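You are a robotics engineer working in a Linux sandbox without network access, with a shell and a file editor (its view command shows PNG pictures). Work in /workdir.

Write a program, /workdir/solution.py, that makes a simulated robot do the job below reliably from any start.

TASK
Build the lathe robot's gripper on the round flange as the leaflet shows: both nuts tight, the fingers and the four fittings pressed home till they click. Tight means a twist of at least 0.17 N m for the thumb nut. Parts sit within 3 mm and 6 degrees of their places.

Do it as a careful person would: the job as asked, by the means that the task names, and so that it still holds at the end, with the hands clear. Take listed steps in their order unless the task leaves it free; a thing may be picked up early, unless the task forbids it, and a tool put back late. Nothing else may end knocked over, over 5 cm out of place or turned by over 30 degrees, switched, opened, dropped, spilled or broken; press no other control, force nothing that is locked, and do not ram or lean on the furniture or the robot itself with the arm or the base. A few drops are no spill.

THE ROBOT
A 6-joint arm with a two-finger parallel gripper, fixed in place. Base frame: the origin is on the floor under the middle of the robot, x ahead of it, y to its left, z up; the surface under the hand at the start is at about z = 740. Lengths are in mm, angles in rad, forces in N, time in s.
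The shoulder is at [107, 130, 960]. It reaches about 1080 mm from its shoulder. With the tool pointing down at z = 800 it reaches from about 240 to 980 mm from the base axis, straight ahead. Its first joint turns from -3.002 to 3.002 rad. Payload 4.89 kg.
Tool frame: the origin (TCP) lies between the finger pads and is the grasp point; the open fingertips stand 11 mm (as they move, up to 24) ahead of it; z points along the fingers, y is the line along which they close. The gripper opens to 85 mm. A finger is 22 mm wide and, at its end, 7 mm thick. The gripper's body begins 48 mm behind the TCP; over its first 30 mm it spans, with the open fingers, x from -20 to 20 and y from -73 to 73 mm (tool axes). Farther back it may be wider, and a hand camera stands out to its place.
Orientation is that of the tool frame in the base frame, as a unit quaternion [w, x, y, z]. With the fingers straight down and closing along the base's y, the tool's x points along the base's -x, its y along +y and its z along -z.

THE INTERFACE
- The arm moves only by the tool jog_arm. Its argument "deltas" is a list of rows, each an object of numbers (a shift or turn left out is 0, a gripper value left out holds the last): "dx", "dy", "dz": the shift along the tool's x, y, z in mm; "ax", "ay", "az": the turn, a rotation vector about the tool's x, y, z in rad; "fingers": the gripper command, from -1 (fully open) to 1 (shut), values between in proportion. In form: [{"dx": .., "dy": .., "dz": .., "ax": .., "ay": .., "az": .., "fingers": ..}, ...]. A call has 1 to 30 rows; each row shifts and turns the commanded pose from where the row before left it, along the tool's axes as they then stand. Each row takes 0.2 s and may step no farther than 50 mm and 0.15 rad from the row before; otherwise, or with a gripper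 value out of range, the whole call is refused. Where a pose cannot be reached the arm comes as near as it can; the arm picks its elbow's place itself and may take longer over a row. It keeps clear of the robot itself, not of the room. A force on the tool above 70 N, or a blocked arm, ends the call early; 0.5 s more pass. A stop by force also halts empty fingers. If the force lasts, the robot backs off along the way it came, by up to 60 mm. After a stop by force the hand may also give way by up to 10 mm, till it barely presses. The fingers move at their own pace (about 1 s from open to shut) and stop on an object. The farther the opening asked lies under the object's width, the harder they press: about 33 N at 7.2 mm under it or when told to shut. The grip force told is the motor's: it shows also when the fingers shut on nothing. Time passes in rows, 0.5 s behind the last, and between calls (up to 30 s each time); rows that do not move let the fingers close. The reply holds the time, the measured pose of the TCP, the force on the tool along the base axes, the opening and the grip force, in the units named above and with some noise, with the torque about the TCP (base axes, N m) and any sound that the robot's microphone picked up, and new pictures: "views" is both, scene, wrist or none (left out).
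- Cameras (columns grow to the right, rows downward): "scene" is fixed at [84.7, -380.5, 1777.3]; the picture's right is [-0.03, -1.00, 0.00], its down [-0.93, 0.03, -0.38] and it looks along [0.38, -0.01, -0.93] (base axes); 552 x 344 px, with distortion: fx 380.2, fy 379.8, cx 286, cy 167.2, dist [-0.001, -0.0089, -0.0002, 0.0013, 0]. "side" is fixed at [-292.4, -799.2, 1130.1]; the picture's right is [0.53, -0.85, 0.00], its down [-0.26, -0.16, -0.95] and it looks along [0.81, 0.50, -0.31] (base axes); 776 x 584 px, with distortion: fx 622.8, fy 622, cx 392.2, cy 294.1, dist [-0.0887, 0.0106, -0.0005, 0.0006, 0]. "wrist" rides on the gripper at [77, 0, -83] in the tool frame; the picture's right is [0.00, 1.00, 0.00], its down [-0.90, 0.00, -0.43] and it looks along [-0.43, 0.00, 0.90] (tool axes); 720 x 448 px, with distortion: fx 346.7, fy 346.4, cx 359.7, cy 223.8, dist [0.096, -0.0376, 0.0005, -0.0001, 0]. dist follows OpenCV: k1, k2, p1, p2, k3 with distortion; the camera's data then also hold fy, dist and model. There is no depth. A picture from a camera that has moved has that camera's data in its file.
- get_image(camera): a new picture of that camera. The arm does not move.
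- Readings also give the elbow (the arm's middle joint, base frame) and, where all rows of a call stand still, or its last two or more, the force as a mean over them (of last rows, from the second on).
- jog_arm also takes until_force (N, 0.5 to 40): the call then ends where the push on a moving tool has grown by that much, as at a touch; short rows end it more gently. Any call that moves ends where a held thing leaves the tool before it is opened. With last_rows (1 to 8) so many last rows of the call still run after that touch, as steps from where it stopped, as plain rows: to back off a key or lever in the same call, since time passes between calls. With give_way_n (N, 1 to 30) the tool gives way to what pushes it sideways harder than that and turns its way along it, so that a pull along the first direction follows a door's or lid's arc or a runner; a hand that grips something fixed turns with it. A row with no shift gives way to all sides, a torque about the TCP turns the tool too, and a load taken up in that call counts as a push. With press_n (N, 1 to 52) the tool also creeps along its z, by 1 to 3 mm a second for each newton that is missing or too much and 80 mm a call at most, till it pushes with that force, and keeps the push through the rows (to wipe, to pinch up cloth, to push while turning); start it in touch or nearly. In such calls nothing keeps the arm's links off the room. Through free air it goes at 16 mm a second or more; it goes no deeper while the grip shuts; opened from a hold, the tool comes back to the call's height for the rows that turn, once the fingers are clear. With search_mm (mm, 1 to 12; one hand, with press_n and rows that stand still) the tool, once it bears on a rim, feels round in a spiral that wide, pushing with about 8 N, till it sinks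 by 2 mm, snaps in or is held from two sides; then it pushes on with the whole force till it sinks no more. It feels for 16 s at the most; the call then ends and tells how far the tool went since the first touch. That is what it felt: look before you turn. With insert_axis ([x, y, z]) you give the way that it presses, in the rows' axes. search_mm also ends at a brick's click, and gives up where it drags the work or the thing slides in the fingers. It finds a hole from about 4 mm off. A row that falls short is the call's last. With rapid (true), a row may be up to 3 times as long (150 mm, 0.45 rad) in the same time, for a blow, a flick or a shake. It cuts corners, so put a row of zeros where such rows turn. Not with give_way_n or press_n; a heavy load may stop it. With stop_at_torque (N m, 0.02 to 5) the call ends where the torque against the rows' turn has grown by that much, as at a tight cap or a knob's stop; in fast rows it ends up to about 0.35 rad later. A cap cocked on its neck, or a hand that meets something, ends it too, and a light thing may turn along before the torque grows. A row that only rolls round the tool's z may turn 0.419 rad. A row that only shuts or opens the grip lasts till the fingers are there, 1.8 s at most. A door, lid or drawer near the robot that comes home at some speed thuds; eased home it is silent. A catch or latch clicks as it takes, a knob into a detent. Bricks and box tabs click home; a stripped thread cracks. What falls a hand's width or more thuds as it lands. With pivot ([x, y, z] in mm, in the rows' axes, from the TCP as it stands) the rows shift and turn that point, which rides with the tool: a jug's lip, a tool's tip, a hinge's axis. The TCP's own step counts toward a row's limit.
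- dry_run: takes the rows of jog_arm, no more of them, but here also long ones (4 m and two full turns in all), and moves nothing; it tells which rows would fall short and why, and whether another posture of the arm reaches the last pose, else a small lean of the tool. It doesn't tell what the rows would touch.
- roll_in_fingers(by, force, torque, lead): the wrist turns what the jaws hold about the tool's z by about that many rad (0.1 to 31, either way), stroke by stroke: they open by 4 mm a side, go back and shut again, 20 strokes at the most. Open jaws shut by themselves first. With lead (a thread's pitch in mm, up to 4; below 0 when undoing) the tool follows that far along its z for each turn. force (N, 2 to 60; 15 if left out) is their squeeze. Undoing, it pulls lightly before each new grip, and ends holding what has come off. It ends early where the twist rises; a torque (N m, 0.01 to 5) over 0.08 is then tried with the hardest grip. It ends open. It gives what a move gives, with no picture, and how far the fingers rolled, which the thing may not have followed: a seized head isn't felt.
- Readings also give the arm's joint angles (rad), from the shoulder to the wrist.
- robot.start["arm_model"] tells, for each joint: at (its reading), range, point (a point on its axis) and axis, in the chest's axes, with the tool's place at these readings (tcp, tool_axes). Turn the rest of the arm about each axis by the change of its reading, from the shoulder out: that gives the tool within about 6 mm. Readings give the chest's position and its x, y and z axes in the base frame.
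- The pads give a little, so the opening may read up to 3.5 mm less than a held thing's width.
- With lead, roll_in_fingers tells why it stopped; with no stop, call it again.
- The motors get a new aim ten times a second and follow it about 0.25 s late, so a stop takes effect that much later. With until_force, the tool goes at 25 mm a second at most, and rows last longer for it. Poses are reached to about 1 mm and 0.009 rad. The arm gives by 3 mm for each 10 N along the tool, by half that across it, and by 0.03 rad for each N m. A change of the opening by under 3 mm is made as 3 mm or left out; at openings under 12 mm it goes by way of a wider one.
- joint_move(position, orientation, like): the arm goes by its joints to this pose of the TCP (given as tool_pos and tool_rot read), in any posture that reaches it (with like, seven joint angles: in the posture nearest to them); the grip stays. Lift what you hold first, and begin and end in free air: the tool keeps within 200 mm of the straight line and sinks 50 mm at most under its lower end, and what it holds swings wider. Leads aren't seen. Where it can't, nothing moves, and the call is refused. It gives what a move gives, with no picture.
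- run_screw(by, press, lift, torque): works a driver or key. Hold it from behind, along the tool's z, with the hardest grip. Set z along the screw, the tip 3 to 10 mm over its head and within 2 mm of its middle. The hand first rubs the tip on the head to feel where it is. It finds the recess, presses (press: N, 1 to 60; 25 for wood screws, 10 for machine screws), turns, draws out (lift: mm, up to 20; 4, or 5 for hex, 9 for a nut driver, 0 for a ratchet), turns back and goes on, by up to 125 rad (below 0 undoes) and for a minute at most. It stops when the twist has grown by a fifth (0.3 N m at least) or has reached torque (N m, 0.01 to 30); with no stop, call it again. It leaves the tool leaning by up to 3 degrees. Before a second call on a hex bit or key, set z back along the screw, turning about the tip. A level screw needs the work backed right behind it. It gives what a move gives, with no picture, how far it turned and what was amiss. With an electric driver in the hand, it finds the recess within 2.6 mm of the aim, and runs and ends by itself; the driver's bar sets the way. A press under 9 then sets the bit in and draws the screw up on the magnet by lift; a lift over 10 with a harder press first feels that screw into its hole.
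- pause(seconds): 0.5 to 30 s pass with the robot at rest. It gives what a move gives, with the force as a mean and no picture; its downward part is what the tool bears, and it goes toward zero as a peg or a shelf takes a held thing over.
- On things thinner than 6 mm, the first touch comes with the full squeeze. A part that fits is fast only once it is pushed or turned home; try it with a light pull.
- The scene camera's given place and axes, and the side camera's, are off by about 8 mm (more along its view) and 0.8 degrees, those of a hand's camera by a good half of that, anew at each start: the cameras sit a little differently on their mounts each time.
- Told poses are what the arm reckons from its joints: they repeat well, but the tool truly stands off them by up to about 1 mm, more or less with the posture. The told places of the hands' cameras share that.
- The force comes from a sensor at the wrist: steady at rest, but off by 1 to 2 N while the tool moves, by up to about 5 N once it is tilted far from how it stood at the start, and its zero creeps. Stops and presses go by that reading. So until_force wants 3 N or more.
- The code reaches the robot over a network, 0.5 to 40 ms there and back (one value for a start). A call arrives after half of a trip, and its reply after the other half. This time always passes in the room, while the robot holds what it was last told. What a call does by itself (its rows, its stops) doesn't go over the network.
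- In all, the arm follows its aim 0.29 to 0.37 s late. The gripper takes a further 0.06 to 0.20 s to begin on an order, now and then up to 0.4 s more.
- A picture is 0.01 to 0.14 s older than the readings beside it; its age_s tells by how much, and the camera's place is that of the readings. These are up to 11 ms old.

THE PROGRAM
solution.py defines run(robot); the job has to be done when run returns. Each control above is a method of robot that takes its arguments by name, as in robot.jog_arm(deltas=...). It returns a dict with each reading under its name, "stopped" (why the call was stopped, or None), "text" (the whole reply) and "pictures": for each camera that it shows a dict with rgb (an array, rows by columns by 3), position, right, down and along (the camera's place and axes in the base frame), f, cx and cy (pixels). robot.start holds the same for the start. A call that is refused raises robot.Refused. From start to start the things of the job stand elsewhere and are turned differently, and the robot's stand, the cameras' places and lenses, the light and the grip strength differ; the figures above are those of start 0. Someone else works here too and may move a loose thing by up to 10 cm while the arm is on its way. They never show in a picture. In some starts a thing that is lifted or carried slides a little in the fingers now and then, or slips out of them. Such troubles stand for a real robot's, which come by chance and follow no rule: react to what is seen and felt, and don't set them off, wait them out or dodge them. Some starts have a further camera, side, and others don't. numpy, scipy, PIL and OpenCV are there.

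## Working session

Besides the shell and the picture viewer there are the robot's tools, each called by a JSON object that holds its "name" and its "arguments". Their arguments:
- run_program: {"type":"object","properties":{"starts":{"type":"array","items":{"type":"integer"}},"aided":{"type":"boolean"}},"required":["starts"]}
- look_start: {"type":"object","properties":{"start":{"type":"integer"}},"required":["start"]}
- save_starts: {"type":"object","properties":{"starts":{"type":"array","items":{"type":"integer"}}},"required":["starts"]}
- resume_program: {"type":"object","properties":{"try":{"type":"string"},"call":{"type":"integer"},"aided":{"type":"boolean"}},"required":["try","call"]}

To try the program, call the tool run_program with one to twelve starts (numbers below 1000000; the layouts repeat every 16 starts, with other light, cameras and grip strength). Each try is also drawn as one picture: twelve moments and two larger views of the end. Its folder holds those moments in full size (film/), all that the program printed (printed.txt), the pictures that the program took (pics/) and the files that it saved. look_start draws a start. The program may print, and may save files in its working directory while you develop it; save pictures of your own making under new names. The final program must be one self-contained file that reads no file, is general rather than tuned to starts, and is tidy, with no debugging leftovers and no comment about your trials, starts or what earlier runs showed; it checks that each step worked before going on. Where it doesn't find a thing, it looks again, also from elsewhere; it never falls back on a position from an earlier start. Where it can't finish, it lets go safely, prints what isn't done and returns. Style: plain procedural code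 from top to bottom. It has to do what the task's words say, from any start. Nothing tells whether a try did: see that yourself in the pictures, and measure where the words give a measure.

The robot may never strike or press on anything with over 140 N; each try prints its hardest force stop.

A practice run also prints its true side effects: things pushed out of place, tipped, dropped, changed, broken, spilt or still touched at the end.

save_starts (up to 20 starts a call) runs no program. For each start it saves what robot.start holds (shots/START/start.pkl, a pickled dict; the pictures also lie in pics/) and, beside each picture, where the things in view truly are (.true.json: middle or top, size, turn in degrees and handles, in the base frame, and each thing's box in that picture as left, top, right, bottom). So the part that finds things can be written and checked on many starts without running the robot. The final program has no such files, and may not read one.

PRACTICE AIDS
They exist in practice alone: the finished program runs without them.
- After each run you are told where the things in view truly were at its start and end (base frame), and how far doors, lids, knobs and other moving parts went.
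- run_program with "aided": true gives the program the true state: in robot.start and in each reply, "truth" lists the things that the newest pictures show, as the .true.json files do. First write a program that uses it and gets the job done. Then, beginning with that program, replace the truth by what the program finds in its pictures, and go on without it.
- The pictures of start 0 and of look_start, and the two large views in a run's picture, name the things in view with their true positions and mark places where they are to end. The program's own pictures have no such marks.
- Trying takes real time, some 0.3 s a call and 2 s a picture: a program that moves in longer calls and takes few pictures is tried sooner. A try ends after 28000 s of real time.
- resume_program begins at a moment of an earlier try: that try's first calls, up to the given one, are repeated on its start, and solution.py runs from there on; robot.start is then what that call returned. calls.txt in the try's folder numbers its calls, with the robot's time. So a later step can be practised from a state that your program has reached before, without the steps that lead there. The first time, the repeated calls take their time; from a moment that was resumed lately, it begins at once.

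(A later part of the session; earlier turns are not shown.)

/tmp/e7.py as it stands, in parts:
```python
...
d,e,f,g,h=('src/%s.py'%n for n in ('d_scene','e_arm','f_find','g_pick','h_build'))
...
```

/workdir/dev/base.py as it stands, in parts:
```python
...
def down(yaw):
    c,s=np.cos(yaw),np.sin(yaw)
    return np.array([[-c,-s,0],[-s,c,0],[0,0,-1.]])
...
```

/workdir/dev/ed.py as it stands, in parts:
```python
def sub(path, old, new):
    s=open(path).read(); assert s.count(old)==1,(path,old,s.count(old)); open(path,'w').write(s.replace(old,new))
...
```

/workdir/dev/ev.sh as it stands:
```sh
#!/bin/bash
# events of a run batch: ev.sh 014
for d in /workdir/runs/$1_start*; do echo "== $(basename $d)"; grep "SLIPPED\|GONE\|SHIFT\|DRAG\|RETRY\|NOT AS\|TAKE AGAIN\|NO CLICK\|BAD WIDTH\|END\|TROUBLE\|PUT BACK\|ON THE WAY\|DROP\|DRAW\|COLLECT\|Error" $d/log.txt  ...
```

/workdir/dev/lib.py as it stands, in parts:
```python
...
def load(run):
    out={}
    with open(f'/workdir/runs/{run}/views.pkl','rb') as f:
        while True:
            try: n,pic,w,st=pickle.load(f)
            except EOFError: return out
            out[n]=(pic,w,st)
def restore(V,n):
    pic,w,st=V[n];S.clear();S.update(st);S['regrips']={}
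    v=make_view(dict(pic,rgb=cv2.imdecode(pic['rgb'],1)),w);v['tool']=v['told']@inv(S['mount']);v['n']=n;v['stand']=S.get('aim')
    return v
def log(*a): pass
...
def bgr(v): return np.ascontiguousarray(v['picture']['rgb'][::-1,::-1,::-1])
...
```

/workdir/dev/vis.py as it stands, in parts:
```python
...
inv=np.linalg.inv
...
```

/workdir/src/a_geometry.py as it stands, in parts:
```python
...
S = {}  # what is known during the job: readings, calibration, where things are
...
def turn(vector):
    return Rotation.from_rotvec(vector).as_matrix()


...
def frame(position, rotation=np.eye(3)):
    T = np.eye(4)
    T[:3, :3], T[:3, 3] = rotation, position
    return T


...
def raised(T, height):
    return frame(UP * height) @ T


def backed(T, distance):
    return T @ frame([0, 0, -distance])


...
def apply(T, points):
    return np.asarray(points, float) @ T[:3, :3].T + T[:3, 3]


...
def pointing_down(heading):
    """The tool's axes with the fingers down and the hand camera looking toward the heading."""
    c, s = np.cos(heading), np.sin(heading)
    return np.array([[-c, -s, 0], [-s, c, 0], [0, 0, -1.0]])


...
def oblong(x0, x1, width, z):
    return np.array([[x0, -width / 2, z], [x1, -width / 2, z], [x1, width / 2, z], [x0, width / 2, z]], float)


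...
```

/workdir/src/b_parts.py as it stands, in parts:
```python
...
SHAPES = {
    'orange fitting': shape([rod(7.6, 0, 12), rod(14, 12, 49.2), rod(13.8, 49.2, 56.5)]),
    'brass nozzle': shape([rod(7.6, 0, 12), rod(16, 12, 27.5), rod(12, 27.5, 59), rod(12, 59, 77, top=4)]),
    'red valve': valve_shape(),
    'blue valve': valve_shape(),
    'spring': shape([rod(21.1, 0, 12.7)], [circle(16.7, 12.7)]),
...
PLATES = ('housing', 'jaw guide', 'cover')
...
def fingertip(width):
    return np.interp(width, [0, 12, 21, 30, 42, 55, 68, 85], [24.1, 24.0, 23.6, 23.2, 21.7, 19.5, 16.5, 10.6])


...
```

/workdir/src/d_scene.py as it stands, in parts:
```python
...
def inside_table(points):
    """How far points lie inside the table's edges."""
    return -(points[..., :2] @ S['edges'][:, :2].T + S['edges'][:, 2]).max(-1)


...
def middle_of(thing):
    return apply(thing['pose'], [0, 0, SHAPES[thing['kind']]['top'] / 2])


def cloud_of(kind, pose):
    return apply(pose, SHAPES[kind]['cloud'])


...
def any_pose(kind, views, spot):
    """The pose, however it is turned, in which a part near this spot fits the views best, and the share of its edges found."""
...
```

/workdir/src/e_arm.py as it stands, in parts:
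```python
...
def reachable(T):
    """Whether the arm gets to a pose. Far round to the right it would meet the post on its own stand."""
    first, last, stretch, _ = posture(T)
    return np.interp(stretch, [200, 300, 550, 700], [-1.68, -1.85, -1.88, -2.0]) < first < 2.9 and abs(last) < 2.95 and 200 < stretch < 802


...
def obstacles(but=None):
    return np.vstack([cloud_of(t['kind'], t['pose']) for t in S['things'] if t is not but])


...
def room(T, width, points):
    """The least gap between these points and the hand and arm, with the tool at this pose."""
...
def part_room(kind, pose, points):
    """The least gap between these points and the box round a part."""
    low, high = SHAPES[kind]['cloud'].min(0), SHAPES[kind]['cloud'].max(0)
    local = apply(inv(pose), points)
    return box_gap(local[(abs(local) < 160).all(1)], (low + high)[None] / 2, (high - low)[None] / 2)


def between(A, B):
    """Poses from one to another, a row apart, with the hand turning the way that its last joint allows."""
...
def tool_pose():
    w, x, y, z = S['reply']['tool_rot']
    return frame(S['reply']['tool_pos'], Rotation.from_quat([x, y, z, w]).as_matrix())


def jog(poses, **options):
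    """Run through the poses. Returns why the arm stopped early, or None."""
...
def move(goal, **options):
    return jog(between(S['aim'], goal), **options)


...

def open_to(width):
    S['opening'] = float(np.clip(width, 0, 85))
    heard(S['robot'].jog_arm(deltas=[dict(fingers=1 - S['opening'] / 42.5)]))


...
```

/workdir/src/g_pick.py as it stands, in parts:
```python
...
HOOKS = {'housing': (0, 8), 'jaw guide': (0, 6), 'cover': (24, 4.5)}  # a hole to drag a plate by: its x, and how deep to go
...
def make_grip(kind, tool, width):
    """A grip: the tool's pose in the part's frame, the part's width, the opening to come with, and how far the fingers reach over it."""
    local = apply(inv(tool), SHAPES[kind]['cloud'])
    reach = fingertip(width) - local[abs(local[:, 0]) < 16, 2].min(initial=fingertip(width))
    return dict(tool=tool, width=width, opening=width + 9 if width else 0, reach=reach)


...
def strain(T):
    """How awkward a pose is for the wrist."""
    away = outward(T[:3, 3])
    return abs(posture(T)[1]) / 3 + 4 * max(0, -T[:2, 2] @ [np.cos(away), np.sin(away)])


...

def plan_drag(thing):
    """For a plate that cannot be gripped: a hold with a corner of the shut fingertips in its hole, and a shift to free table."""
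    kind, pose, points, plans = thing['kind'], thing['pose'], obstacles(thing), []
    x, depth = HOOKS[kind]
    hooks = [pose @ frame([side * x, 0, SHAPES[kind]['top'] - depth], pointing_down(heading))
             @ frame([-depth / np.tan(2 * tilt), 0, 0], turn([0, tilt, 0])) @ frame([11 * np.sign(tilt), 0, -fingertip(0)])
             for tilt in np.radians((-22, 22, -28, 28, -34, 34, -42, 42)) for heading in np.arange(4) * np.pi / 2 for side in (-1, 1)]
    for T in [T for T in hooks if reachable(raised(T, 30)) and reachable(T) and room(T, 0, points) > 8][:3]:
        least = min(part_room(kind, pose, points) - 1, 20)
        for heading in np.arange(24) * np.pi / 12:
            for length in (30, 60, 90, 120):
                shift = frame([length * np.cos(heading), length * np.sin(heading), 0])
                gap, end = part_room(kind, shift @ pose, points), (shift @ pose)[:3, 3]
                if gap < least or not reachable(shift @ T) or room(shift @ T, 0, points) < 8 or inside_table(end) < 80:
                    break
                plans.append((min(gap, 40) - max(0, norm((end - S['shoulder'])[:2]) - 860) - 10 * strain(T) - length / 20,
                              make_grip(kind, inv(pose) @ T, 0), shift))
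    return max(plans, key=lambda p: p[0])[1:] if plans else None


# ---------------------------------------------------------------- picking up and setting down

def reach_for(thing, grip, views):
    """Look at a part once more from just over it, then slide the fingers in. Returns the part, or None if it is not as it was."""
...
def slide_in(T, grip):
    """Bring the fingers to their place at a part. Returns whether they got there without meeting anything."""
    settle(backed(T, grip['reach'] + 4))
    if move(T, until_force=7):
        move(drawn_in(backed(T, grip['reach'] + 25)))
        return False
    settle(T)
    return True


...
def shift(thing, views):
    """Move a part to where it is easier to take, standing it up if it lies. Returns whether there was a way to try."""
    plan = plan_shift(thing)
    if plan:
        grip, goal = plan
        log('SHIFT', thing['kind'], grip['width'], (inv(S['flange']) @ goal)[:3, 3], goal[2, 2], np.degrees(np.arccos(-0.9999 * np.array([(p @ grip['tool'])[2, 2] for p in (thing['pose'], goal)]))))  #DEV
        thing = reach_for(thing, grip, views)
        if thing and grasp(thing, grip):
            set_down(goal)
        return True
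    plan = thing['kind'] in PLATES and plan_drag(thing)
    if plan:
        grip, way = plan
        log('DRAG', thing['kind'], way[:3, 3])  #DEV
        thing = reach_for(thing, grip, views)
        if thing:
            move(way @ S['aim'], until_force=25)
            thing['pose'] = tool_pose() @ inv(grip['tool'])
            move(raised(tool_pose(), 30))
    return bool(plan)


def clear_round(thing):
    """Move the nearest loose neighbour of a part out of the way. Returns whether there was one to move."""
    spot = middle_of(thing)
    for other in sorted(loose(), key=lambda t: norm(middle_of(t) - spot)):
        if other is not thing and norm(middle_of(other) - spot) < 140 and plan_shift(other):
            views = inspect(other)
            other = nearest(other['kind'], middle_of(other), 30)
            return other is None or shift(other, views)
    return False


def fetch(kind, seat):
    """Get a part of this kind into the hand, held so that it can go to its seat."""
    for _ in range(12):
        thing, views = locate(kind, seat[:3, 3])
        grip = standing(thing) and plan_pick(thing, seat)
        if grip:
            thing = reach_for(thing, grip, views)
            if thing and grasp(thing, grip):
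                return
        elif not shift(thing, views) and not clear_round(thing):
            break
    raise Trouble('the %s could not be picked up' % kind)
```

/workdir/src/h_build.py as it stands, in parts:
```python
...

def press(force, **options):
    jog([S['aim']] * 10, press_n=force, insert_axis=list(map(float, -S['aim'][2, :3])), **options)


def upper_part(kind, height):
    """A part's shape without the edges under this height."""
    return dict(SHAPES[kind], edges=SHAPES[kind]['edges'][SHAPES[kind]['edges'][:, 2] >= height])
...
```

```bash
cd /workdir; bash dev/ev.sh 023 | cut -c1-700; grep -h END runs/023_*/log.txt; sort -k2 -n /tmp/mon.txt | tail -2; grep -v "^    " runs/023_start137/log.txt | sed -n '/SLIPPED finger/,$p' | cut -c1-150 | head -90
```

```text
== 023_start128
DROP orange fitting part;SLIPPED orange fitting [ -40.88 -125.18 5.3 ] [307.9 85.05 -31. ];SHIFT orange fitting 13.96 [ 220. -170. -36.] 1.0 [13.4 30.01];NOT AS IT WAS orange fitting;SHIFT orange fitting 13.96 [ 220. -170. -36.] 1.0 [12.84 30.01];NOT AS IT WAS orange fitting;SHIFT orange fitting 13.96 [ 220. -170. -36.] 1.0 [22.82 20.02];NOT AS IT WAS orange fitting;SHIFT orange fitting 13.96 [ 220. -170. -36.] 1.0 [ 3.15 40.01];DROP brass nozzle over;SLIPPED brass nozzle [-32.23 51.44 57.3 ] [217.9 84.92 -31. ];SHIFT brass nozzle 15.95 [ 186.73 -150.77 -26.3 ] -0.06 [15.83 26.39];SHIFT brass nozzle 15.95 [ 220. -170. -36.] 1.0 [33.63 60. ];DROP red valve over;SLIPPED red valve [ 33.85 -53.5
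== 023_start129
DROP red valve leaflet;SLIPPED red valve [122.55 210.53 9.3 ] [ 46.98 -77.32 -36. ];SHIFT red valve 38.8 [496.81 -59.68 -28.02] 0.0 [0.81 0.81];SHIFT red valve 15.95 [480. -50. -36.] 1.0 [50. 40.01];DROP spring leaflet;SLIPPED spring [ 49.89 207.78 38.9 ] [-130.53 43.82 -36. ];DROP cover over;SLIPPED cover [ 0.23 -0.54 104. ] [-365.21 78.85 -36. ];SHIFT cover 56.0 [-240. 10. -36.] 1.0 [0.81 0.81];DROP finger table;SLIPPED finger [ 76.82 -52.16 104.1 ] [119.36 -93.88 -36. ];SHIFT finger 24.0 [240. -70. -36.] 1.0 [40.17 50. ];SHIFT finger 28.0 [240. -70. -36.] 1.0 [10.03 10.03];DROP finger over;SLIPPED finger [-24.09 0.21 128.2 ] [239.8 -69.84 -36. ];TAKE AGAIN finger;DROP pad leaflet;SLIPPED 
== 023_start131
DROP orange fitting over;SLIPPED orange fitting [32.81 51.97 23.3 ] [308.1 85.5 -31. ];TAKE AGAIN orange fitting;DROP blue valve leaflet;SLIPPED blue valve [-57.39 210.64 8.7 ] [344.32 169.61 -36. ];SHIFT blue valve 15.95 [463.2 99.7 -28.02] 0.0 [0.81 0.81];SHIFT blue valve 15.95 [480. 90. -36.] 1.0 [50. 40.01];DROP wedge over;SLIPPED wedge [ 0.62 -0.5 102.8 ] [-335.91 35.74 -36. ];SHIFT jaw 16.0 [-240. -10. -36.] 1.0 [0.81 0.81];SHIFT nut 21.94 [-180. -150. -36.] 1.0 [0.81 0.81];TROUBLE the wedge could not be picked up;END 895.2 real 1392 rss 346
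== 023_start132
SHIFT red valve 15.95 [500. -50. -36.] 1.0 [20.02 20.02];DROP red valve over;SLIPPED red valve [ 32.16 -52.26 25.7 ] [499.32 -49.23 -36. ];SHIFT red valve 15.95 [500. -50. -36.] 1.0 [44.61 60. ];SHIFT housing 56.0 [500. -50. -36.] 1.0 [10.03 10.03];SHIFT jaw guide 56.0 [489.78 -44.1 27. ] 0.0 [50. 40.01];SHIFT jaw guide 56.0 [500. -50. -36.] 1.0 [49.91 40.01];SHIFT jaw 13.9 [500. -50. -36.] 1.0 [10.03 10.03];DROP jaw over;SLIPPED jaw [-21.1 0.26 77.12] [498.87 -49.9 -36. ];SHIFT jaw 24.0 [-340. -150. -36.] 1.0 [14.9 30.01];DRAW OUT 3.4;END 1713.4 real 1604 rss 410
== 023_start133
DROP brass nozzle over;SLIPPED brass nozzle [ 4.06 57. 89.2 ] [217.35 85.78 -31. ];DROP spring over;SLIPPED spring [-0.2 0.36 30.2 ] [-326.68 80.32 -36. ];SHIFT spring 12.7 [-503.19 -44.51 -25.48] -0.0 [3.87 5.07];SHIFT spring 21.04 [-500. -50. -36.] 1.0 [30.01 60. ];DROP jaw guide rack;SLIPPED jaw guide [234.5 73.97 -6. ] [-334.45 -169.36 -36. ];SHIFT jaw guide 56.0 [480. 70. -36.] 1.0 [10.03 10.03];NOT AS IT WAS jaw guide;SHIFT jaw guide 56.0 [480. 70. -36.] 1.0 [18.89 0.81];DROP wedge rack;SLIPPED wedge [229.25 81.9 -6. ] [-300.03 -25.09 -36. ];SLIPPED jaw [272.64 29.41 23.51] [407.77 -68.07 -36. ];SHIFT jaw 16.0 [460. -90. -36.] 1.0 [35.81 40.01];SHIFT finger 28.0 [-240. 70. -36.] 1.0 [0
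== 023_start136
DROP orange fitting over;SLIPPED orange fitting [31.93 51.28 26.71] [307.45 85.28 -31. ];SHIFT orange fitting 13.96 [480. -50. -36.] 1.0 [29.23 60. ];SLIPPED orange fitting [290.68 -9.43 -2.1 ] [480.67 -52.91 -36. ];SHIFT orange fitting 13.96 [500. -30. -36.] 1.0 [30.01 60. ];SLIPPED orange fitting [291.84 5.49 9. ] [499.77 -31.88 -36. ];SHIFT orange fitting 13.96 [480. -50. -36.] 1.0 [50. 40.01];DROP blue valve over;SLIPPED blue valve [-31.97 -51.86 25.5 ] [ 99.74 135.76 -36. ];SHIFT blue valve 15.95 [-460. -130. -36.] 1.0 [58.16 30.01];SHIFT jaw guide 56.0 [-188.33 -158.35 27. ] 0.0 [50. 40.01];SHIFT jaw guide 56.0 [-180. -150. -36.] 1.0 [50. 40.01];DROP wedge over;SLIPPED wedge [-0.09 -1.
== 023_start137
DROP orange fitting leaflet;SLIPPED orange fitting [ 57.14 202.9 9.1 ] [307.43 84.8 -31. ];GONE orange fitting;SHIFT orange fitting 56.5 [-500.02 -30.03 -29.02] 0.0 [ 1.33 10.03];SHIFT orange fitting 13.96 [-520. -50. -36.] 1.0 [60. 30.01];PUT BACK;SHIFT orange fitting 13.96 [-520. -50. -36.] 1.0 [30.01 60. ];DROP brass nozzle table;SLIPPED brass nozzle [146.2 75.55 29. ] [217.76 84.92 -31. ];SHIFT brass nozzle 11.97 [-547.18 -77.16 -26.3 ] -0.06 [11.29 13.65];SHIFT brass nozzle 15.95 [-520. -50. -36.] 1.0 [53.63 40.01];DROP red valve leaflet;SLIPPED red valve [ 13.86 197.12 10. ] [133.05 38.81 -36. ];NOT AS IT WAS red valve;SHIFT red valve 15.95 [-533.72 -63.71 -28.02] 0.0 [5.92 0.81];SHIFT
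== 023_start138
DROP brass nozzle over;SLIPPED brass nozzle [-32.17 51.62 56.9 ] [217.58 84.98 -31. ];SHIFT brass nozzle 15.95 [440. -30. -36.] 1.0 [21.23 50. ];DROP blue valve part;SLIPPED blue valve [-290.62 -169.24 -11.7 ] [293.72 20.47 -36. ];DROP spring over;SLIPPED spring [-0.09 -0.61 62.5 ] [-298.61 -160.56 -36. ];SHIFT spring 21.04 [420. -30. -36.] 1.0 [ 6.97 30.01];DROP wedge table;SLIPPED wedge [-116.35 43.1 20.2 ] [-308.48 114.45 -36. ];DROP nut leaflet;SLIPPED nut [ 90.37 225.8 9.5 ] [ 321.08 -131.84 -36. ];SHIFT nut 21.94 [240. -70. -36.] 1.0 [27.89 50. ];SHIFT finger 28.0 [480. 110. -36.] 1.0 [20.02 20.02];DROP finger over;SLIPPED finger [-22.9 -2.37 128.3 ] [480.12 109.63 -36. ];SHIFT finger 
END 2083.1 real 2183 rss 421
END 2086.3 real 2096 rss 399
END 895.2 real 1392 rss 346
END 1713.4 real 1604 rss 410
END 2519.6 real 2738 rss 459
END 2888.4 real 2879 rss 441
END 3485.2 real 3468 rss 444
END 1853.0 real 1609 rss 410
19:44:54 2856 1128 17 5.45
19:45:04 2865 1119 17 5.45
SLIPPED finger [302.03  74.77  -5.4 ] [ 175.58 -131.41  -36.  ]
photo 290
photo 291
photo 292
thing flange [-0.  0.  0.] 0 1.0 0.0
thing leaflet [-55. 185. -36.] 6 1.0 0.0
thing rack [240.5  84.4 -36. ] -180 1.0 0.69
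thing finger [441.3  40.8 -36. ] 156 1.0 0.75
thing piston [-592.7  371.8  -15.9] 166 -0.4 0.35
thing pad [203.3  -5.7 -36. ] -161 1.0 0.54
thing pad [235.7 -55.  -36. ] 36 1.0 0.62
thing orange fitting [ 32.   52.  -12.5] 90 1.0 0.0
thing brass nozzle [-32.   52.  -12.5] 90 1.0 0.0
thing red valve [ 32.  -52.  -12.5] 75 1.0 0.0
thing blue valve [-32.  -52.  -12.5] 180 1.0 0.0
thing spring [-0.  0.  0.] 30 1.0 0.0
thing housing [-0.  0.  0.] 180 1.0 0.0
thing piston [-0.  0. 14.] 60 1.0 0.0
thing jaw guide [-0.  0. 30.] 180 1.0 0.0
thing wedge [-0.  0. 36.] 180 1.0 0.0
thing jaw [21.  0. 36.] 0 1.0 0.0
thing jaw [-21.   0.  36.] 180 1.0 0.0
thing cover [-0.  0. 54.] 180 1.0 0.0
thing nut [52.  0. 62.] 105 1.0 0.0
thing nut [-52.   0.  62.] 120 1.0 0.0
photo 293
photo 294
photo 295
photo 296
changed [168. -92. -20.] 0.08
work finger [294, 295, 296]
photo 297
photo 298
photo 299
  # any finger 299 [182.57 -83.62  18.64] 70.2 found 0.04 -1.0
photo 300
photo 301
photo 302
photo 303
  # any finger 303 [-252.05  -90.25   11.59] 43.7 found 0.07 -0.95
photo 304
photo 305
photo 306
  # any finger 306 [ 174.15 -124.26    6.22] 42.8 found 0.02 -0.95
photo 307
photo 308
photo 309
  # any finger 309 [   1.51 -123.     18.98] -176.9 found 0.05 -1.0
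photo 310
photo 311
photo 312
photo 313
  # any finger 313 [-318.38  -96.84   17.76] 126.7 found 0.04 -1.0
photo 314
photo 315
photo 316
  # any finger 316 [-252.56  -16.37   17.69] -63.1 found 0.04 -1.0
photo 317
photo 318
photo 319
  # any finger 319 [-190.13   39.94   17.86] 108.2 found 0.04 -1.0
photo 320
photo 321
photo 322
photo 323
  # any finger 323 [-139.98  232.3   -42.19] -87.9 found 0.37 0.58
photo 324
photo 325
photo 326
  # any finger 326 [-237.42   41.25    7.74] 126.2 found 0.02 -1.0
photo 327
photo 328
photo 329
  # any finger 329 [-169.8   319.95  -13.51] -95.9 found 0.35 -0.06
photo 330
photo 331
photo 332
photo 333
  # any finger 333 [ -4.88 240.05 -35.78] -86.6 found 0.39 -0.01
photo 334
photo 335
photo 336
photo 337
  # any finger 337 [-42.82 236.23  -7.29] -86.3 found 0.39 -0.08
photo 338
photo 339
photo 340
  # any finger 340 [-131.49  135.43   16.74] -169.9 found 0.04 -0.95
photo 341
photo 342
```

```bash
cd /workdir; ls runs/023_start137 runs/023_start137/film | head -40; grep -v "^    " runs/023_start137/log.txt | sed -n '/SLIPPED finger/,$p' | cut -c1-150 | grep -v "^photo\|^thing" | tail -n +14 | head -50; grep calibrated runs/023_start137/log.txt; cd dev; cat pics.py; python pics.py 023_start137:290,291,292,293
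```

```text
runs/023_start137:
calls.txt
film
film.png
log.txt
pics
printed.txt
sheet0.jpg
sheet1.jpg
sheet2.jpg
sheet3.jpg
sheet4.jpg
solution.py
views.pkl

runs/023_start137/film:
00_0s.png
01_73s.png
02_179s.png
03_281s.png
04_551s.png
05_844s.png
06_1158s.png
07_1447s.png
08_1990s.png
09_2464s.png
10_3235s.png
11_3485s.png
  # any finger 333 [ -4.88 240.05 -35.78] -86.6 found 0.39 -0.01
  # any finger 337 [-42.82 236.23  -7.29] -86.3 found 0.39 -0.08
  # any finger 340 [-131.49  135.43   16.74] -169.9 found 0.04 -0.95
  # any finger 343 [398.95 -17.57  13.25] 145.0 found 0.04 -1.0
  # any finger 347 [ 66.3  247.6  -23.75] -99.2 found 0.39 0.32
  # any finger 350 [459.46   4.34  15.55] -111.7 found 0.08 -0.95
  # any finger 354 [208.92 -96.07  -0.54] -24.7 found 0.03 -0.95
  # any finger 357 [ 163.03 -268.43  -17.39] 89.9 found 0.23 -0.0
  # any finger 360 [112.83 -35.24  21.34] -88.5 found 0.17 -0.95
  # any finger 364 [-169.01 -258.93  -16.53] -87.5 found 0.26 -0.01
  # any finger 368 [-435.36 -275.54  -28.97] 89.9 found 0.29 -0.01
  # any finger 372 [-470.87  449.3   -29.01] -54.4 found 0.18 -0.3
  # any finger 377 [144.36 456.99 -38.89] -90.7 found 0.23 0.07
GONE finger
  # any finger 388 [-341.08 -264.87  -12.99] 45.4 found 0.23 0.29
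GONE finger
GONE finger
GONE finger
  # any finger 412 [-378.46  439.5   -23.18] -90.1 found 0.26 -0.29
GONE finger
  # any finger 422 [287.44  85.55 -18.59] -158.2 found 0.28 -0.61
  # any finger 425 [407.62 432.38 -13.63] -91.0 found 0.18 -0.64
GONE finger
GONE finger
  # any finger 441 [ 604.62 -240.71  -27.45] 117.5 found 0.23 -0.28
TROUBLE the finger was not found
END 3485.2 real 3468 rss 444
calibrated [ 453.98 -381.92  776.01] [-0.59 -1.55 -0.71] 0.82
from lib import *
ims=[]
for a in sys.argv[1:]:
    run,ns=a.split(':');V=load(run)
    for n in map(int,ns.split(',')):
        n=n if n>0 else max(V)+1+n
        im=bgr(restore(V,n));cv2.putText(im,f'{run} {n}',(4,440),0,0.6,(0,255,255),1)
        ims.append(cv2.resize(im,None,fx=0.8,fy=0.8,interpolation=cv2.INTER_AREA))
grid(ims,min(3,len(ims)),'/workdir/dev/o.png')
```

View /workdir/dev/o.png

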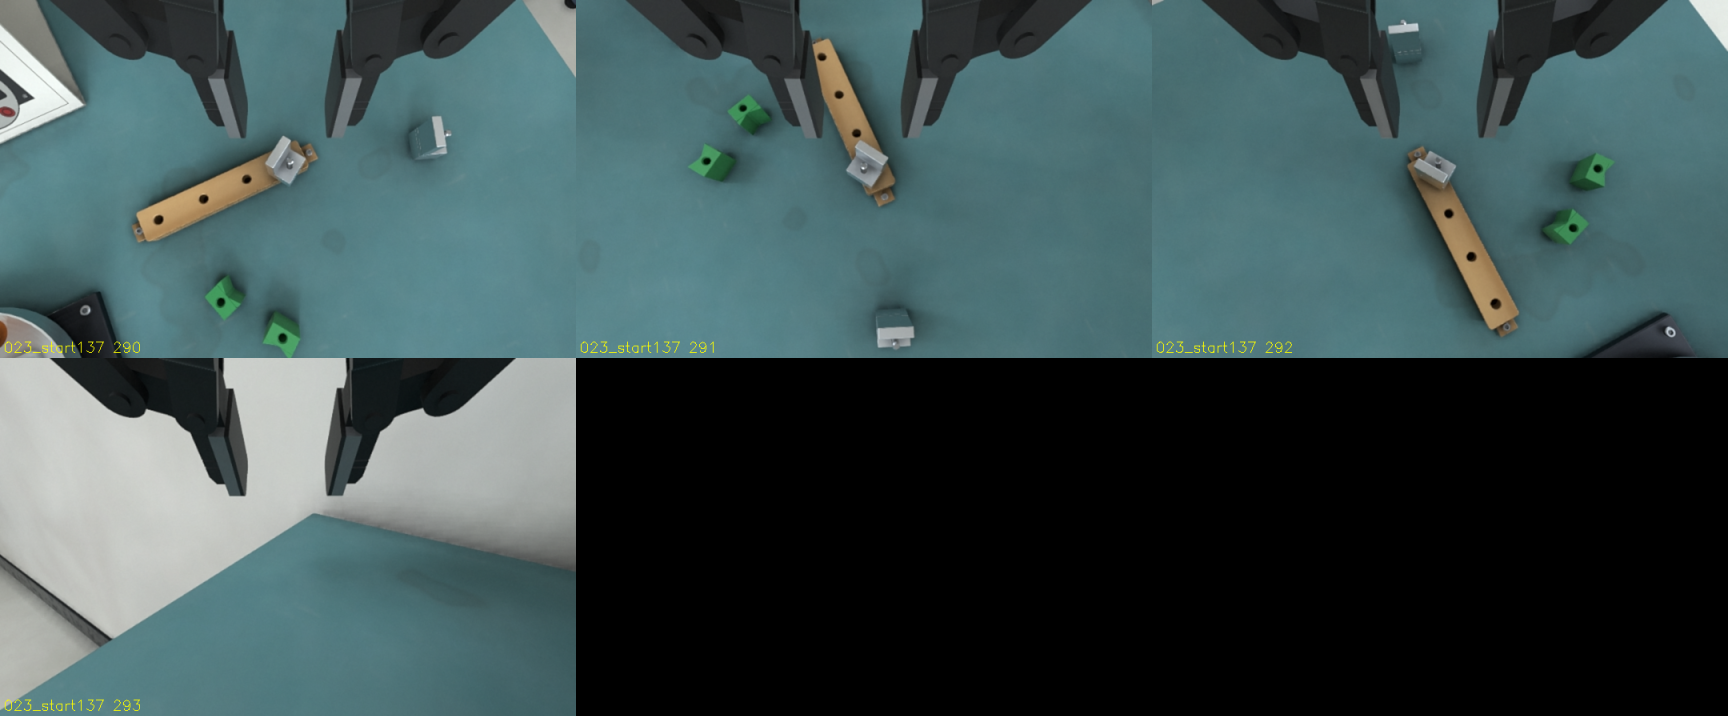

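```bash
cd /workdir/dev; cat lib.py | head -40; python - <<'E'
import cv2,numpy as np,glob
from lib import *
V=load('023_start137')
ims=[]
for n in (420,421,422):
    v=restore(V,n); ims.append(bgr(v)[100:350,230:490])
cv2.imwrite('/workdir/dev/o2.png',cv2.resize(np.hstack(ims),None,fx=1.8,fy=1.8))
E
```

```text
import pickle,glob,sys,json,os,time
exec(''.join(open(f).read() for f in sorted(glob.glob('/workdir/src/[a-z]_*.py'))))
np.set_printoptions(suppress=True,linewidth=200,precision=2)
def data(s):
    return pickle.load(open(f'/workdir/runs/00{6 if s<8 else 7}_start{s}/data.pkl','rb'))
def truth(s):
    out={}
    for f in glob.glob(f'/workdir/shots/{s}/pics/*.true.json'):
        j=json.load(open(f))
        for t in (j if isinstance(j,list) else j.get('things',j)):
            out[(t['name'],tuple(t.get('middle',t.get('top'))))]=t
    return list(out.values())
def grid(ims,cols,name):
    ims=list(ims)
    while len(ims)%cols: ims.append(ims[0]*0)
    cv2.imwrite(name,np.vstack([np.hstack(ims[i:i+cols]) for i in range(0,len(ims),cols)]))
def truth(s):
    out={}
    for f in glob.glob(f'/workdir/shots/{s}/pics/*.true.json'):
        for t in json.load(open(f))['things']: out[(t['name'],tuple(t['centre']))]=t
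    return list(out.values())
def overlay(model,views,pose,size=200,pad=12,text=None):
    out=[]
    for view in views:
        _,uv,n,_=seen_edges(model,view,inv(pose)@view['cam'])
        if len(uv)<5: continue
        c=(uv.min(0)+uv.max(0))/2; half=(uv.max(0)-uv.min(0)).max()/2+pad
        k=size/(2*half)
        M=np.array([[-k,0,size/2+k*c[0]],[0,-k,size/2+k*c[1]]])
        im=cv2.warpAffine(view['rgb'][:,:,::-1].astype(np.uint8),M,(size,size),flags=cv2.INTER_CUBIC)
        for p in uv@M[:,:2].T+M[:,2]: cv2.circle(im,(int(p[0]*16),int(p[1]*16)),10,(255,0,255),-1,cv2.LINE_AA,4)
        if text: cv2.putText(im,text,(2,12),0,0.4,(0,255,255),1)
        out.append(im)
    return out
def setup(s):
    d=data(s);F,C,M=pickle.load(open('/workdir/dev/cals.pkl','rb'))[s]
    S.clear();S.update(table=F[2,3]-36,correction=C,mount=M,flange=F)
    return [make_view(v[1],v[3]) for v in d['views']]
def setup(s):
    d=data(s);F,C,M=pickle.load(open('/workdir/dev/cals.pkl','rb'))[s]
```

View /workdir/dev/o2.png

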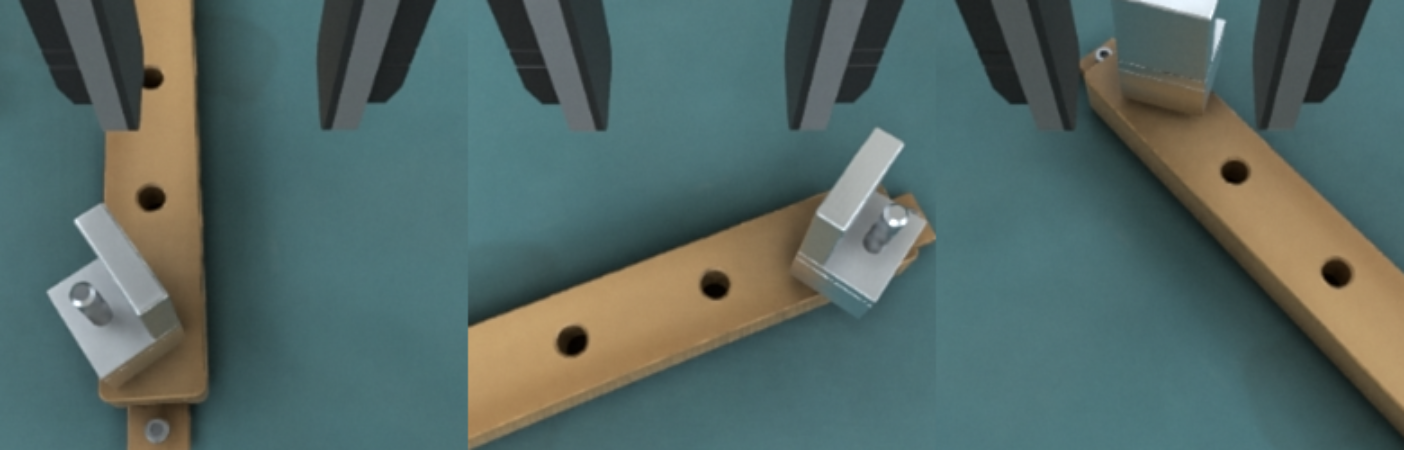

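```bash
cd /workdir/dev; ls; sed -n 40,70p lib.py; cat resume*.py 2>/dev/null | head -60; cat drops.py
```

```text
a.txt
all_scene.png
all_side.png
all_wrist.png
b.txt
base.py
build.py
cal0.pkl
cal1.py
cal2.py
cal3.py
cals.pkl
collect.py
dims.py
drops.py
ed.py
ev.sh
hooks.py
lib.py
m1.png
m2.png
m3.png
mont.py
o.png
o2.png
o82.png
o91.png
pics.py
plan.py
r1.png
r2.png
r3.png
r4.png
r5.png
sheet.py
src_014b
src_021
state0.pkl
state1.pkl
state10.pkl
state11.pkl
state12.pkl
state13.pkl
state14.pkl
state15.pkl
state2.pkl
state3.pkl
state4.pkl
state5.pkl
state6.pkl
state7.pkl
state8.pkl
state9.pkl
stray_80.161.pkl
stray_88.74.pkl
strays.pkl
strays2.pkl
t1.py
t10.py
t11.py
t12.py
t13.py
t14.py
t15.py
t16.py
t17.py
t18.py
t19.py
t2.py
t20.py
t21.py
t22.py
t23.py
t24.py
t25.py
t26.py
t27.py
t27b.py
t28.py
t29.py
t3.py
t30.py
t31.py
t32.py
t33.py
t34.py
t35.py
t36.py
t37.py
t38.py
t39.py
t4.py
t5.py
t6.py
t7.py
t8.py
t9.py
track.py
util.py
vis.py
    d=data(s);F,C,M=pickle.load(open('/workdir/dev/cals.pkl','rb'))[s]
    S.clear();S.update(table=F[2,3]-36,correction=C,mount=M,flange=F,things=[])
    V=[make_view(v[1],v[3]) for v in d['views']]
    S['white']=np.mean([np.median(chroma(sample(v['rgb'],project(v,v['cam'],apply(F,circle(60,0)))[None]))[0],0) for v in V[:8]],0)
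    return V
def load(run):
    out={}
    with open(f'/workdir/runs/{run}/views.pkl','rb') as f:
        while True:
            try: n,pic,w,st=pickle.load(f)
            except EOFError: return out
            out[n]=(pic,w,st)
def restore(V,n):
    pic,w,st=V[n];S.clear();S.update(st);S['regrips']={}
    v=make_view(dict(pic,rgb=cv2.imdecode(pic['rgb'],1)),w);v['tool']=v['told']@inv(S['mount']);v['n']=n;v['stand']=S.get('aim')
    return v
def log(*a): pass
def show(*a): pass
def bgr(v): return np.ascontiguousarray(v['picture']['rgb'][::-1,::-1,::-1])
def ranks(): return ''


# practice only: let parts go on purpose, to try the recovery
import zlib
DR = dict(done=set(), count=0)
_line_up = line_up
def line_up(seat, depth):
    if 'rng' not in DR:
        DR['rng'] = np.random.default_rng(zlib.crc32(np.asarray(S['robot'].start['pictures']['wrist']['rgb']).tobytes()))
    rng, step, held = DR['rng'], len(built()), S['held']
    if step not in DR['done']:
        DR['done'].add(step)
        mode = rng.choice(['none', 'over', 'table', 'leaflet', 'rack', 'part'], p=[0.62, 0.12, 0.06, 0.10, 0.05, 0.05])
        goal = raised(seat @ inv(held['pose']), depth + 25)
        if mode in ('leaflet', 'rack', 'part'):
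            things = [t for t in (loose() if mode == 'part' else S['things']) if mode in ('part', t['kind'])]
            if not things:
                return _line_up(seat, depth)
            thing = things[rng.integers(len(things))]
            place = apply(thing['pose'], {'leaflet': [rng.uniform(-190, 190), 5, 45], 'rack': [rng.uniform(-80, 80), rng.uniform(-22, 22), 30],
                                          'part': [*rng.uniform(-12, 12, 2), 0]}[mode])
            if mode == 'part': place[2] = cloud_of(thing['kind'], thing['pose'])[:, 2].max() + 12
            tries = [frame(place + UP * h, turn([0, 0, a]) @ seat[:3, :3]) @ inv(held['pose']) for h in (0, 15, 30) for a in rng.uniform(-3, 3, 12)]
            tries = [T for T in tries if reachable(T) and room(T, S['opening'] + 10, obstacles()) > 14 and part_room(held['kind'], T @ held['pose'], obstacles()) > 6]
            if not tries:
                return _line_up(seat, depth)
            goal = tries[0]
        if mode != 'none':
            poses = sum(route(goal), [])
            near = np.array([norm(((T @ held['pose'])[:2, 3] - S['flange'][:2, 3])) for T in poses])
            ks = np.flatnonzero(near < 85 if mode == 'over' else near > 85) if mode in ('over', 'table') else [len(poses) - 1]
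            if len(ks):
                k = int(rng.choice(ks[-2:] if mode == 'over' and rng.random() < 0.6 else ks))
                if k > 3: jog(poses[:k - 3])
                rows = []
                for j in range(max(k - 3, 0), min(k + 1, len(poses))):
                    d = inv(S['aim']) @ poses[j]; S['aim'] = poses[j]
                    rows.append(dict(zip(('dx', 'dy', 'dz', 'ax', 'ay', 'az'), map(float, np.r_[d[:3, 3], turn_of(d[:3, :3])]))))
                    if j >= k - (k < len(poses) - 2): rows[-1]['fingers'] = float(max(-1, 1 - (held['grip']['width'] + 8) / 42.5))
                heard(S['robot'].jog_arm(deltas=rows))
                S['opening'] = S['reply']['grip_width']
                log('DROP', held['kind'], mode)
                raise Slipped
    return _line_up(seat, depth)
```

```bash
cd /workdir; grep -v "^    " runs/023_start131/log.txt | sed -n '/SLIPPED wedge/,$p' | cut -c1-150 | grep -v "^thing" | head -60; cd dev; python pics.py 023_start131:-2,-3,-4
```

```text
SLIPPED wedge [  0.62  -0.5  102.8 ] [-335.91   35.74  -36.  ]
photo 111
photo 112
photo 113
changed [ 0. 52. 20.] 0.61
work wedge [111, 112, 113]
photo 114
photo 115
photo 116
  # any wedge 116 [-1.   44.19 16.13] -146.6 found 0.49 -1.0
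photo 117
SHIFT jaw 16.0 [-240.  -10.  -36.] 1.0 [0.81 0.81]
photo 118
  # last jaw 118 [ 68.22  78.9  -36.  ] 11.0 found 0.7 1.0
photo 119
  # hand jaw 119 [68.61 77.11 -6.53] 11.0 found 0.67 [ 0.  -0.2 -0.1] 0.0
photo 120
  # hand jaw 120 [-239.5    -9.97  -10.34] 104.9 found 0.61 [ 0. -0. -0.] -0.0
set down at [ 0.14 -0.3   0.  ] [ 0.16  0.02 -0.13]
photo 121
photo 122
photo 123
  # any wedge 123 [-0.72 44.24 15.88] -147.1 found 0.54 -1.0
photo 124
SHIFT nut 21.94 [-180. -150.  -36.] 1.0 [0.81 0.81]
photo 125
  # last nut 125 [120.76 -12.51 -36.  ] 134.7 found 0.75 1.0
photo 126
  # hand nut 126 [120.61 -13.86  -6.43] 134.6 found 0.71 [-0.   0.2  0.7] -0.0
photo 127
  # hand nut 127 [-180.11 -150.3   -11.35] -75.0 found 0.68 [0.  0.1 0.7] -0.0
set down at [-0.12 -0.1   0.09] [ 0.11 -0.08 -0.02]
TROUBLE the wedge could not be picked up
photo 128
END 895.2 real 1392 rss 346
```

View /workdir/dev/o.png

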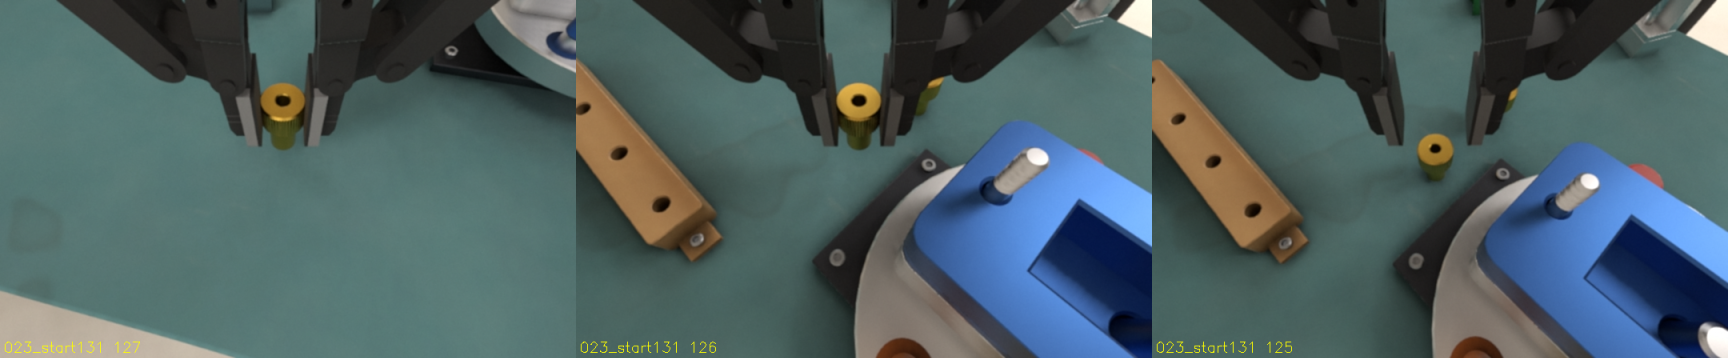

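```bash
cd /workdir; ls runs | grep -v start | head; ls -d runs/018* runs/019*; tail -40 runs/019*/solution.py | head -60
```

```text
runs/018_start71
runs/019_start64
import numpy as np, cv2
def run(robot):
    def say(r): print(r['t'], r['tool_pos'], r['wrist_force'], r['grip_width'], r['grip_force'], r['stopped'], [l for l in r['text'].splitlines() if 'roll' in l or 'stroke' in l])
    say(robot.start)
    for i in range(3): say(robot.roll_in_fingers(by=-31, force=15, lead=-1))
    say(robot.jog_arm(deltas=[dict(fingers=1)]))
    say(robot.jog_arm(deltas=[dict(dz=-30)], until_force=15))
```

```bash
cd /workdir; rm -rf dev/src_023; cp -r src dev/src_023; cat > /tmp/e1.py <<'E'
exec(open('dev/ed.py').read())
between('src/g_pick.py','def plan_drag(thing):','# ---------------------------------------------------------------- picking up and setting down','''def hooks(thing):
    """Tool poses with a corner of the shut fingertips in a plate's hole."""
    x, depth = HOOKS[thing['kind']]
    return [thing['pose'] @ frame([side * x, 0, SHAPES[thing['kind']]['top'] - depth], pointing_down(heading))
            @ frame([-depth / np.tan(2 * tilt), 0, 0], turn([0, tilt, 0])) @ frame([11 * np.sign(tilt), 0, -fingertip(0)])
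            for tilt in np.radians((-22, 22, -28, 28, -34, 34, -42, 42)) for heading in np.arange(4) * np.pi / 2 for side in (-1, 1)]


def touches(thing):
    """Tool poses with the lowest part of the shut fingertips just over the middle of a part."""
    middle, cloud, tips = middle_of(thing), cloud_of(thing['kind'], thing['pose']), oblong(-11, 11, 15, fingertip(0))
    top, poses = np.r_[middle[:2], cloud[norm((cloud - middle)[:, :2], axis=1) < 14, 2].max() + 2], []
    for lean in np.array([(0, 0, 0)] + [s * d for s in (0.3, -0.3, 0.6, -0.6) for d in np.eye(3)[:2]]):
        for axes in [pointing_down(heading) @ turn(lean) for heading in np.arange(12) * np.pi / 6]:
            corners = tips @ axes.T
            poses.append(frame(top - corners[corners[:, 2] < corners[:, 2].min() + 1].mean(0), axes))
    return poses


def plan_drag(thing):
    """For a part that cannot be gripped: a hold with the shut fingertips, and a shift toward free table; or None."""
    kind, pose, points, plans = thing['kind'], thing['pose'], obstacles(thing), []
    holds, spare = (hooks(thing), 8) if kind in PLATES else (touches(thing), 2)
    holds = [(min(room(T, 0, points), room(backed(T, 25), 0, points), 8.1), T) for T in holds if reachable(raised(T, 30)) and reachable(T)]
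    least = min(part_room(kind, pose, points) - 1, 20)
    for T in [T for gap, T in sorted(holds, key=lambda h: -h[0])[:3] if gap > spare]:
        for heading in np.arange(24) * np.pi / 12:
            for length in range(15, 121, 15):
                way = frame([length * np.cos(heading), length * np.sin(heading), 0])
                gap, end = part_room(kind, way @ pose, points), (way @ pose)[:3, 3]
                if gap < least or not reachable(way @ T) or room(way @ T, 0, points) < spare or inside_table(end) < 80:
                    break
                merit = min(gap, 40) - max(0, norm((end - S['shoulder'])[:2]) - 860) - 10 * strain(T) - length / 20
                plans += [(merit, make_grip(kind, inv(pose) @ T, 0), way)] * (length >= 30)
    return max(plans, key=lambda p: p[0])[1:] if plans else None


''')
between('src/g_pick.py','''        return True
    plan = thing['kind'] in PLATES and plan_drag(thing)''','def clear_round(thing):','''    return bool(plan)


def drag(thing, views):
    """Draw a part to where it can be gripped: a plate by its hole, another by a light press. Returns whether there was a way to try."""
    plan = plan_drag(thing)
    if plan:
        grip, way = plan
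        log('DRAG', thing['kind'], way[:3, 3])  #DEV
        thing = reach_for(thing, grip, views)
        if thing:
            if thing['kind'] not in PLATES:
                press(6)
            start = tool_pose()
            move(way @ S['aim'], until_force=25)
            thing['pose'] = frame((tool_pose() - start)[:3, 3] * [1, 1, 0]) @ thing['pose']
            move(raised(tool_pose(), 30))
    return bool(plan)


''')
sub('src/g_pick.py','''def fetch(kind, seat):''','''def make_way(thing, views):
    """Do something for a part that cannot go straight to its seat. Returns whether there was anything to try."""
    plain = thing['kind'] not in PLATES and not thing.get('stray')
    return shift(thing, views) or (plain and clear_round(thing)) or drag(thing, views) or clear_round(thing)


def fetch(kind, seat):''')
sub('src/g_pick.py','elif not shift(thing, views) and not clear_round(thing):','elif not make_way(thing, views):')
sub('src/h_build.py','''def press(force, **options):
    jog([S['aim']] * 10, press_n=force, insert_axis=list(map(float, -S['aim'][2, :3])), **options)


''','')
sub('src/e_arm.py','''def open_to(width):''','''def press(force, **options):
    """Press straight down."""
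    jog([S['aim']] * 10, press_n=force, insert_axis=list(map(float, -S['aim'][2, :3])), **options)


def open_to(width):''')
E
python /tmp/e1.py; cat dev/ed.py; sed -n '/^def shift(/,/^def drag/p' src/g_pick.py; cd dev; cat > t40.py <<'E'
from lib import *
V=load('023_start131'); v=restore(V,117)
th=[t for t in S['things'] if t.get('stray')][0]
t0=time.time(); p=plan_drag(th); print(time.time()-t0)
F=inv(S['flange'])
print(F@th['pose']@p[0]['tool'], p[0]['reach'], F[:3,:3]@p[1][:3,3], room(th['pose']@p[0]['tool'],0,obstacles(th)))
V=load('023_start137'); views=[restore(V,n) for n in (420,421,422)]
A=sum(np.eye(3)-np.outer(v['told'][:3,2],v['told'][:3,2]) for v in views); b=sum((np.eye(3)-np.outer(v['told'][:3,2],v['told'][:3,2]))@v['told'][:3,3] for v in views)
spot=np.linalg.solve(A,b); F=inv(S['flange']); print(apply(F,spot), apply(F,[294,-650,782]))
for i in range(2):
    t0=time.time(); pose,found=any_pose('finger',views,spot); spot=middle_of(dict(kind='finger',pose=pose)); print(found,apply(F,spot),pose[2,2],time.time()-t0)
E
OMP_NUM_THREADS=1 python t40.py
```

```text
def sub(path, old, new):
    s=open(path).read(); assert s.count(old)==1,(path,old,s.count(old)); open(path,'w').write(s.replace(old,new))
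def between(path,a,b,new):
    s=open(path).read(); i=s.index(a); j=s.index(b,i+1) if b else len(s); open(path,'w').write(s[:i]+new+s[j:])
def shift(thing, views):
    """Move a part to where it is easier to take, standing it up if it lies. Returns whether there was a way to try."""
    plan = plan_shift(thing)
    if plan:
        grip, goal = plan
        log('SHIFT', thing['kind'], grip['width'], (inv(S['flange']) @ goal)[:3, 3], goal[2, 2], np.degrees(np.arccos(-0.9999 * np.array([(p @ grip['tool'])[2, 2] for p in (thing['pose'], goal)]))))  #DEV
        thing = reach_for(thing, grip, views)
        if thing and grasp(thing, grip):
            set_down(goal)
    return bool(plan)


def drag(thing, views):
1.782750129699707Traceback (most recent call last):
  File "/workdir/dev/t40.py", line 6, in <module>
    print(F@th['pose']@p[0]['tool'], p[0]['reach'], F[:3,:3]@p[1][:3,3], room(th['pose']@p[0]['tool'],0,obstacles(th)))
                       ~^^^
TypeError: 'NoneType' object is not subscriptable
```

```bash
cd /workdir/dev; cat > t40.py <<'E'
from lib import *
V=load('023_start131'); v=restore(V,117)
th=[t for t in S['things'] if t.get('stray')][0]; F=inv(S['flange']); pts=obstacles(th)
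print(F@th['pose'], part_room('wedge',th['pose'],pts))
for T in touches(th):
    g=min(room(T,0,pts),room(backed(T,25),0,pts))
    if g>-1: print(reachable(T), round(g,1), (F@T)[:3,2], (F@T)[:3,1])
V=load('023_start137'); views=[restore(V,n) for n in (420,421,422)]
A=sum(np.eye(3)-np.outer(v['told'][:3,2],v['told'][:3,2]) for v in views); b=sum((np.eye(3)-np.outer(v['told'][:3,2],v['told'][:3,2]))@v['told'][:3,3] for v in views)
spot=np.linalg.solve(A,b); F=inv(S['flange']); print(apply(F,spot), apply(F,[294,-650,782]))
for i in range(2):
    t0=time.time(); pose,found=any_pose('finger',views,spot); spot=middle_of(dict(kind='finger',pose=pose)); print(found,apply(F,spot),pose[2,2],time.time()-t0)
E
OMP_NUM_THREADS=1 python t40.py
```

```text
[[-0.83 -0.55 -0.01 -1.  ]
 [-0.55  0.83 -0.01 44.19]
 [ 0.01 -0.01 -1.   16.13]
 [ 0.    0.    0.    1.  ]] 0.2283042326402079
True 1.4 [ 0.  0. -1.] [-0.71 -0.71  0.  ]
True 1.7 [ 0.  0. -1.] [-0.26 -0.97  0.  ]
True 1.8 [ 0.  0. -1.] [ 0.26 -0.97  0.  ]
True 0.0 [ 0.  0. -1.] [ 0.71 -0.71  0.  ]
True -0.3 [ 0.  0. -1.] [0.97 0.26 0.  ]
True 1.4 [ 0.  0. -1.] [0.71 0.71 0.  ]
True 1.7 [ 0.  0. -1.] [0.26 0.97 0.  ]
True 1.8 [ 0.  0. -1.] [-0.26  0.97  0.  ]
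True 0.0 [ 0.  0. -1.] [-0.71  0.71  0.  ]
True -0.3 [ 0.  0. -1.] [-0.97 -0.26  0.  ]
True -0.9 [ 0.08  0.29 -0.96] [-0.25 -0.92 -0.3 ]
True -1.0 [-0.08  0.29 -0.96] [ 0.25 -0.92 -0.3 ]
False -0.6 [-0.29  0.08 -0.96] [ 0.92 -0.25 -0.3 ]
True 0.7 [-0.29 -0.08 -0.96] [ 0.92  0.25 -0.3 ]
True 0.3 [ 0.29 -0.08 -0.96] [-0.26 -0.97  0.  ]
True -0.6 [ 0.29  0.08 -0.96] [ 0.26 -0.97  0.  ]
True -0.5 [-0.21  0.21 -0.96] [0.71 0.71 0.  ]
True -0.6 [-0.29  0.08 -0.96] [0.26 0.97 0.  ]
True 0.2 [-0.29 -0.08 -0.96] [-0.26  0.97  0.  ]
True -0.9 [ 0.08  0.29 -0.96] [0.25 0.92 0.3 ]
True -1.0 [-0.08  0.29 -0.96] [-0.25  0.92  0.3 ]
True -0.6 [-0.29  0.08 -0.96] [-0.92  0.25  0.3 ]
True 0.7 [-0.29 -0.08 -0.96] [-0.92 -0.25  0.3 ]
True -0.5 [-0.21  0.21 -0.96] [-0.71 -0.71  0.  ]
True -0.6 [-0.29  0.08 -0.96] [-0.26 -0.97  0.  ]
True 0.2 [-0.29 -0.08 -0.96] [ 0.26 -0.97  0.  ]
True 0.3 [ 0.29 -0.08 -0.96] [0.26 0.97 0.  ]
True -0.6 [ 0.29  0.08 -0.96] [-0.26  0.97  0.  ]
True 0.3 [-0.55 -0.15 -0.83] [ 0.8   0.21 -0.56]
True 1.4 [-0.4  -0.4  -0.83] [ 0.58  0.58 -0.56]
True 1.3 [-0.15 -0.55 -0.83] [ 0.21  0.8  -0.56]
True 1.8 [ 0.15 -0.55 -0.83] [-0.21  0.8  -0.56]
True 0.0 [-0.55 -0.15 -0.83] [-0.26  0.97  0.  ]
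True -0.9 [-0.4  -0.4  -0.83] [-0.71  0.71  0.  ]
True -0.4 [-0.15 -0.55 -0.83] [-0.97  0.26  0.  ]
True 1.4 [-0.4  -0.4  -0.83] [-0.58 -0.58  0.56]
True 1.3 [-0.15 -0.55 -0.83] [-0.21 -0.8   0.56]
True 1.8 [ 0.15 -0.55 -0.83] [ 0.21 -0.8   0.56]
True 0.3 [-0.55 -0.15 -0.83] [-0.8  -0.21  0.56]
True 0.0 [-0.55 -0.15 -0.83] [ 0.26 -0.97  0.  ]
True -0.9 [-0.4  -0.4  -0.83] [ 0.71 -0.71  0.  ]
False -0.4 [-0.15 -0.55 -0.83] [ 0.97 -0.26  0.  ]
[267.42 110.02 -22.91] [302.71  76.33   5.99]
0.28969515997774936 [274.89  92.7  -39.42] 0.4014020524529939 15.330984830856323
0.2881888053714161 [283.67  88.22 -26.15] -0.6533448060298837 14.102765560150146
```

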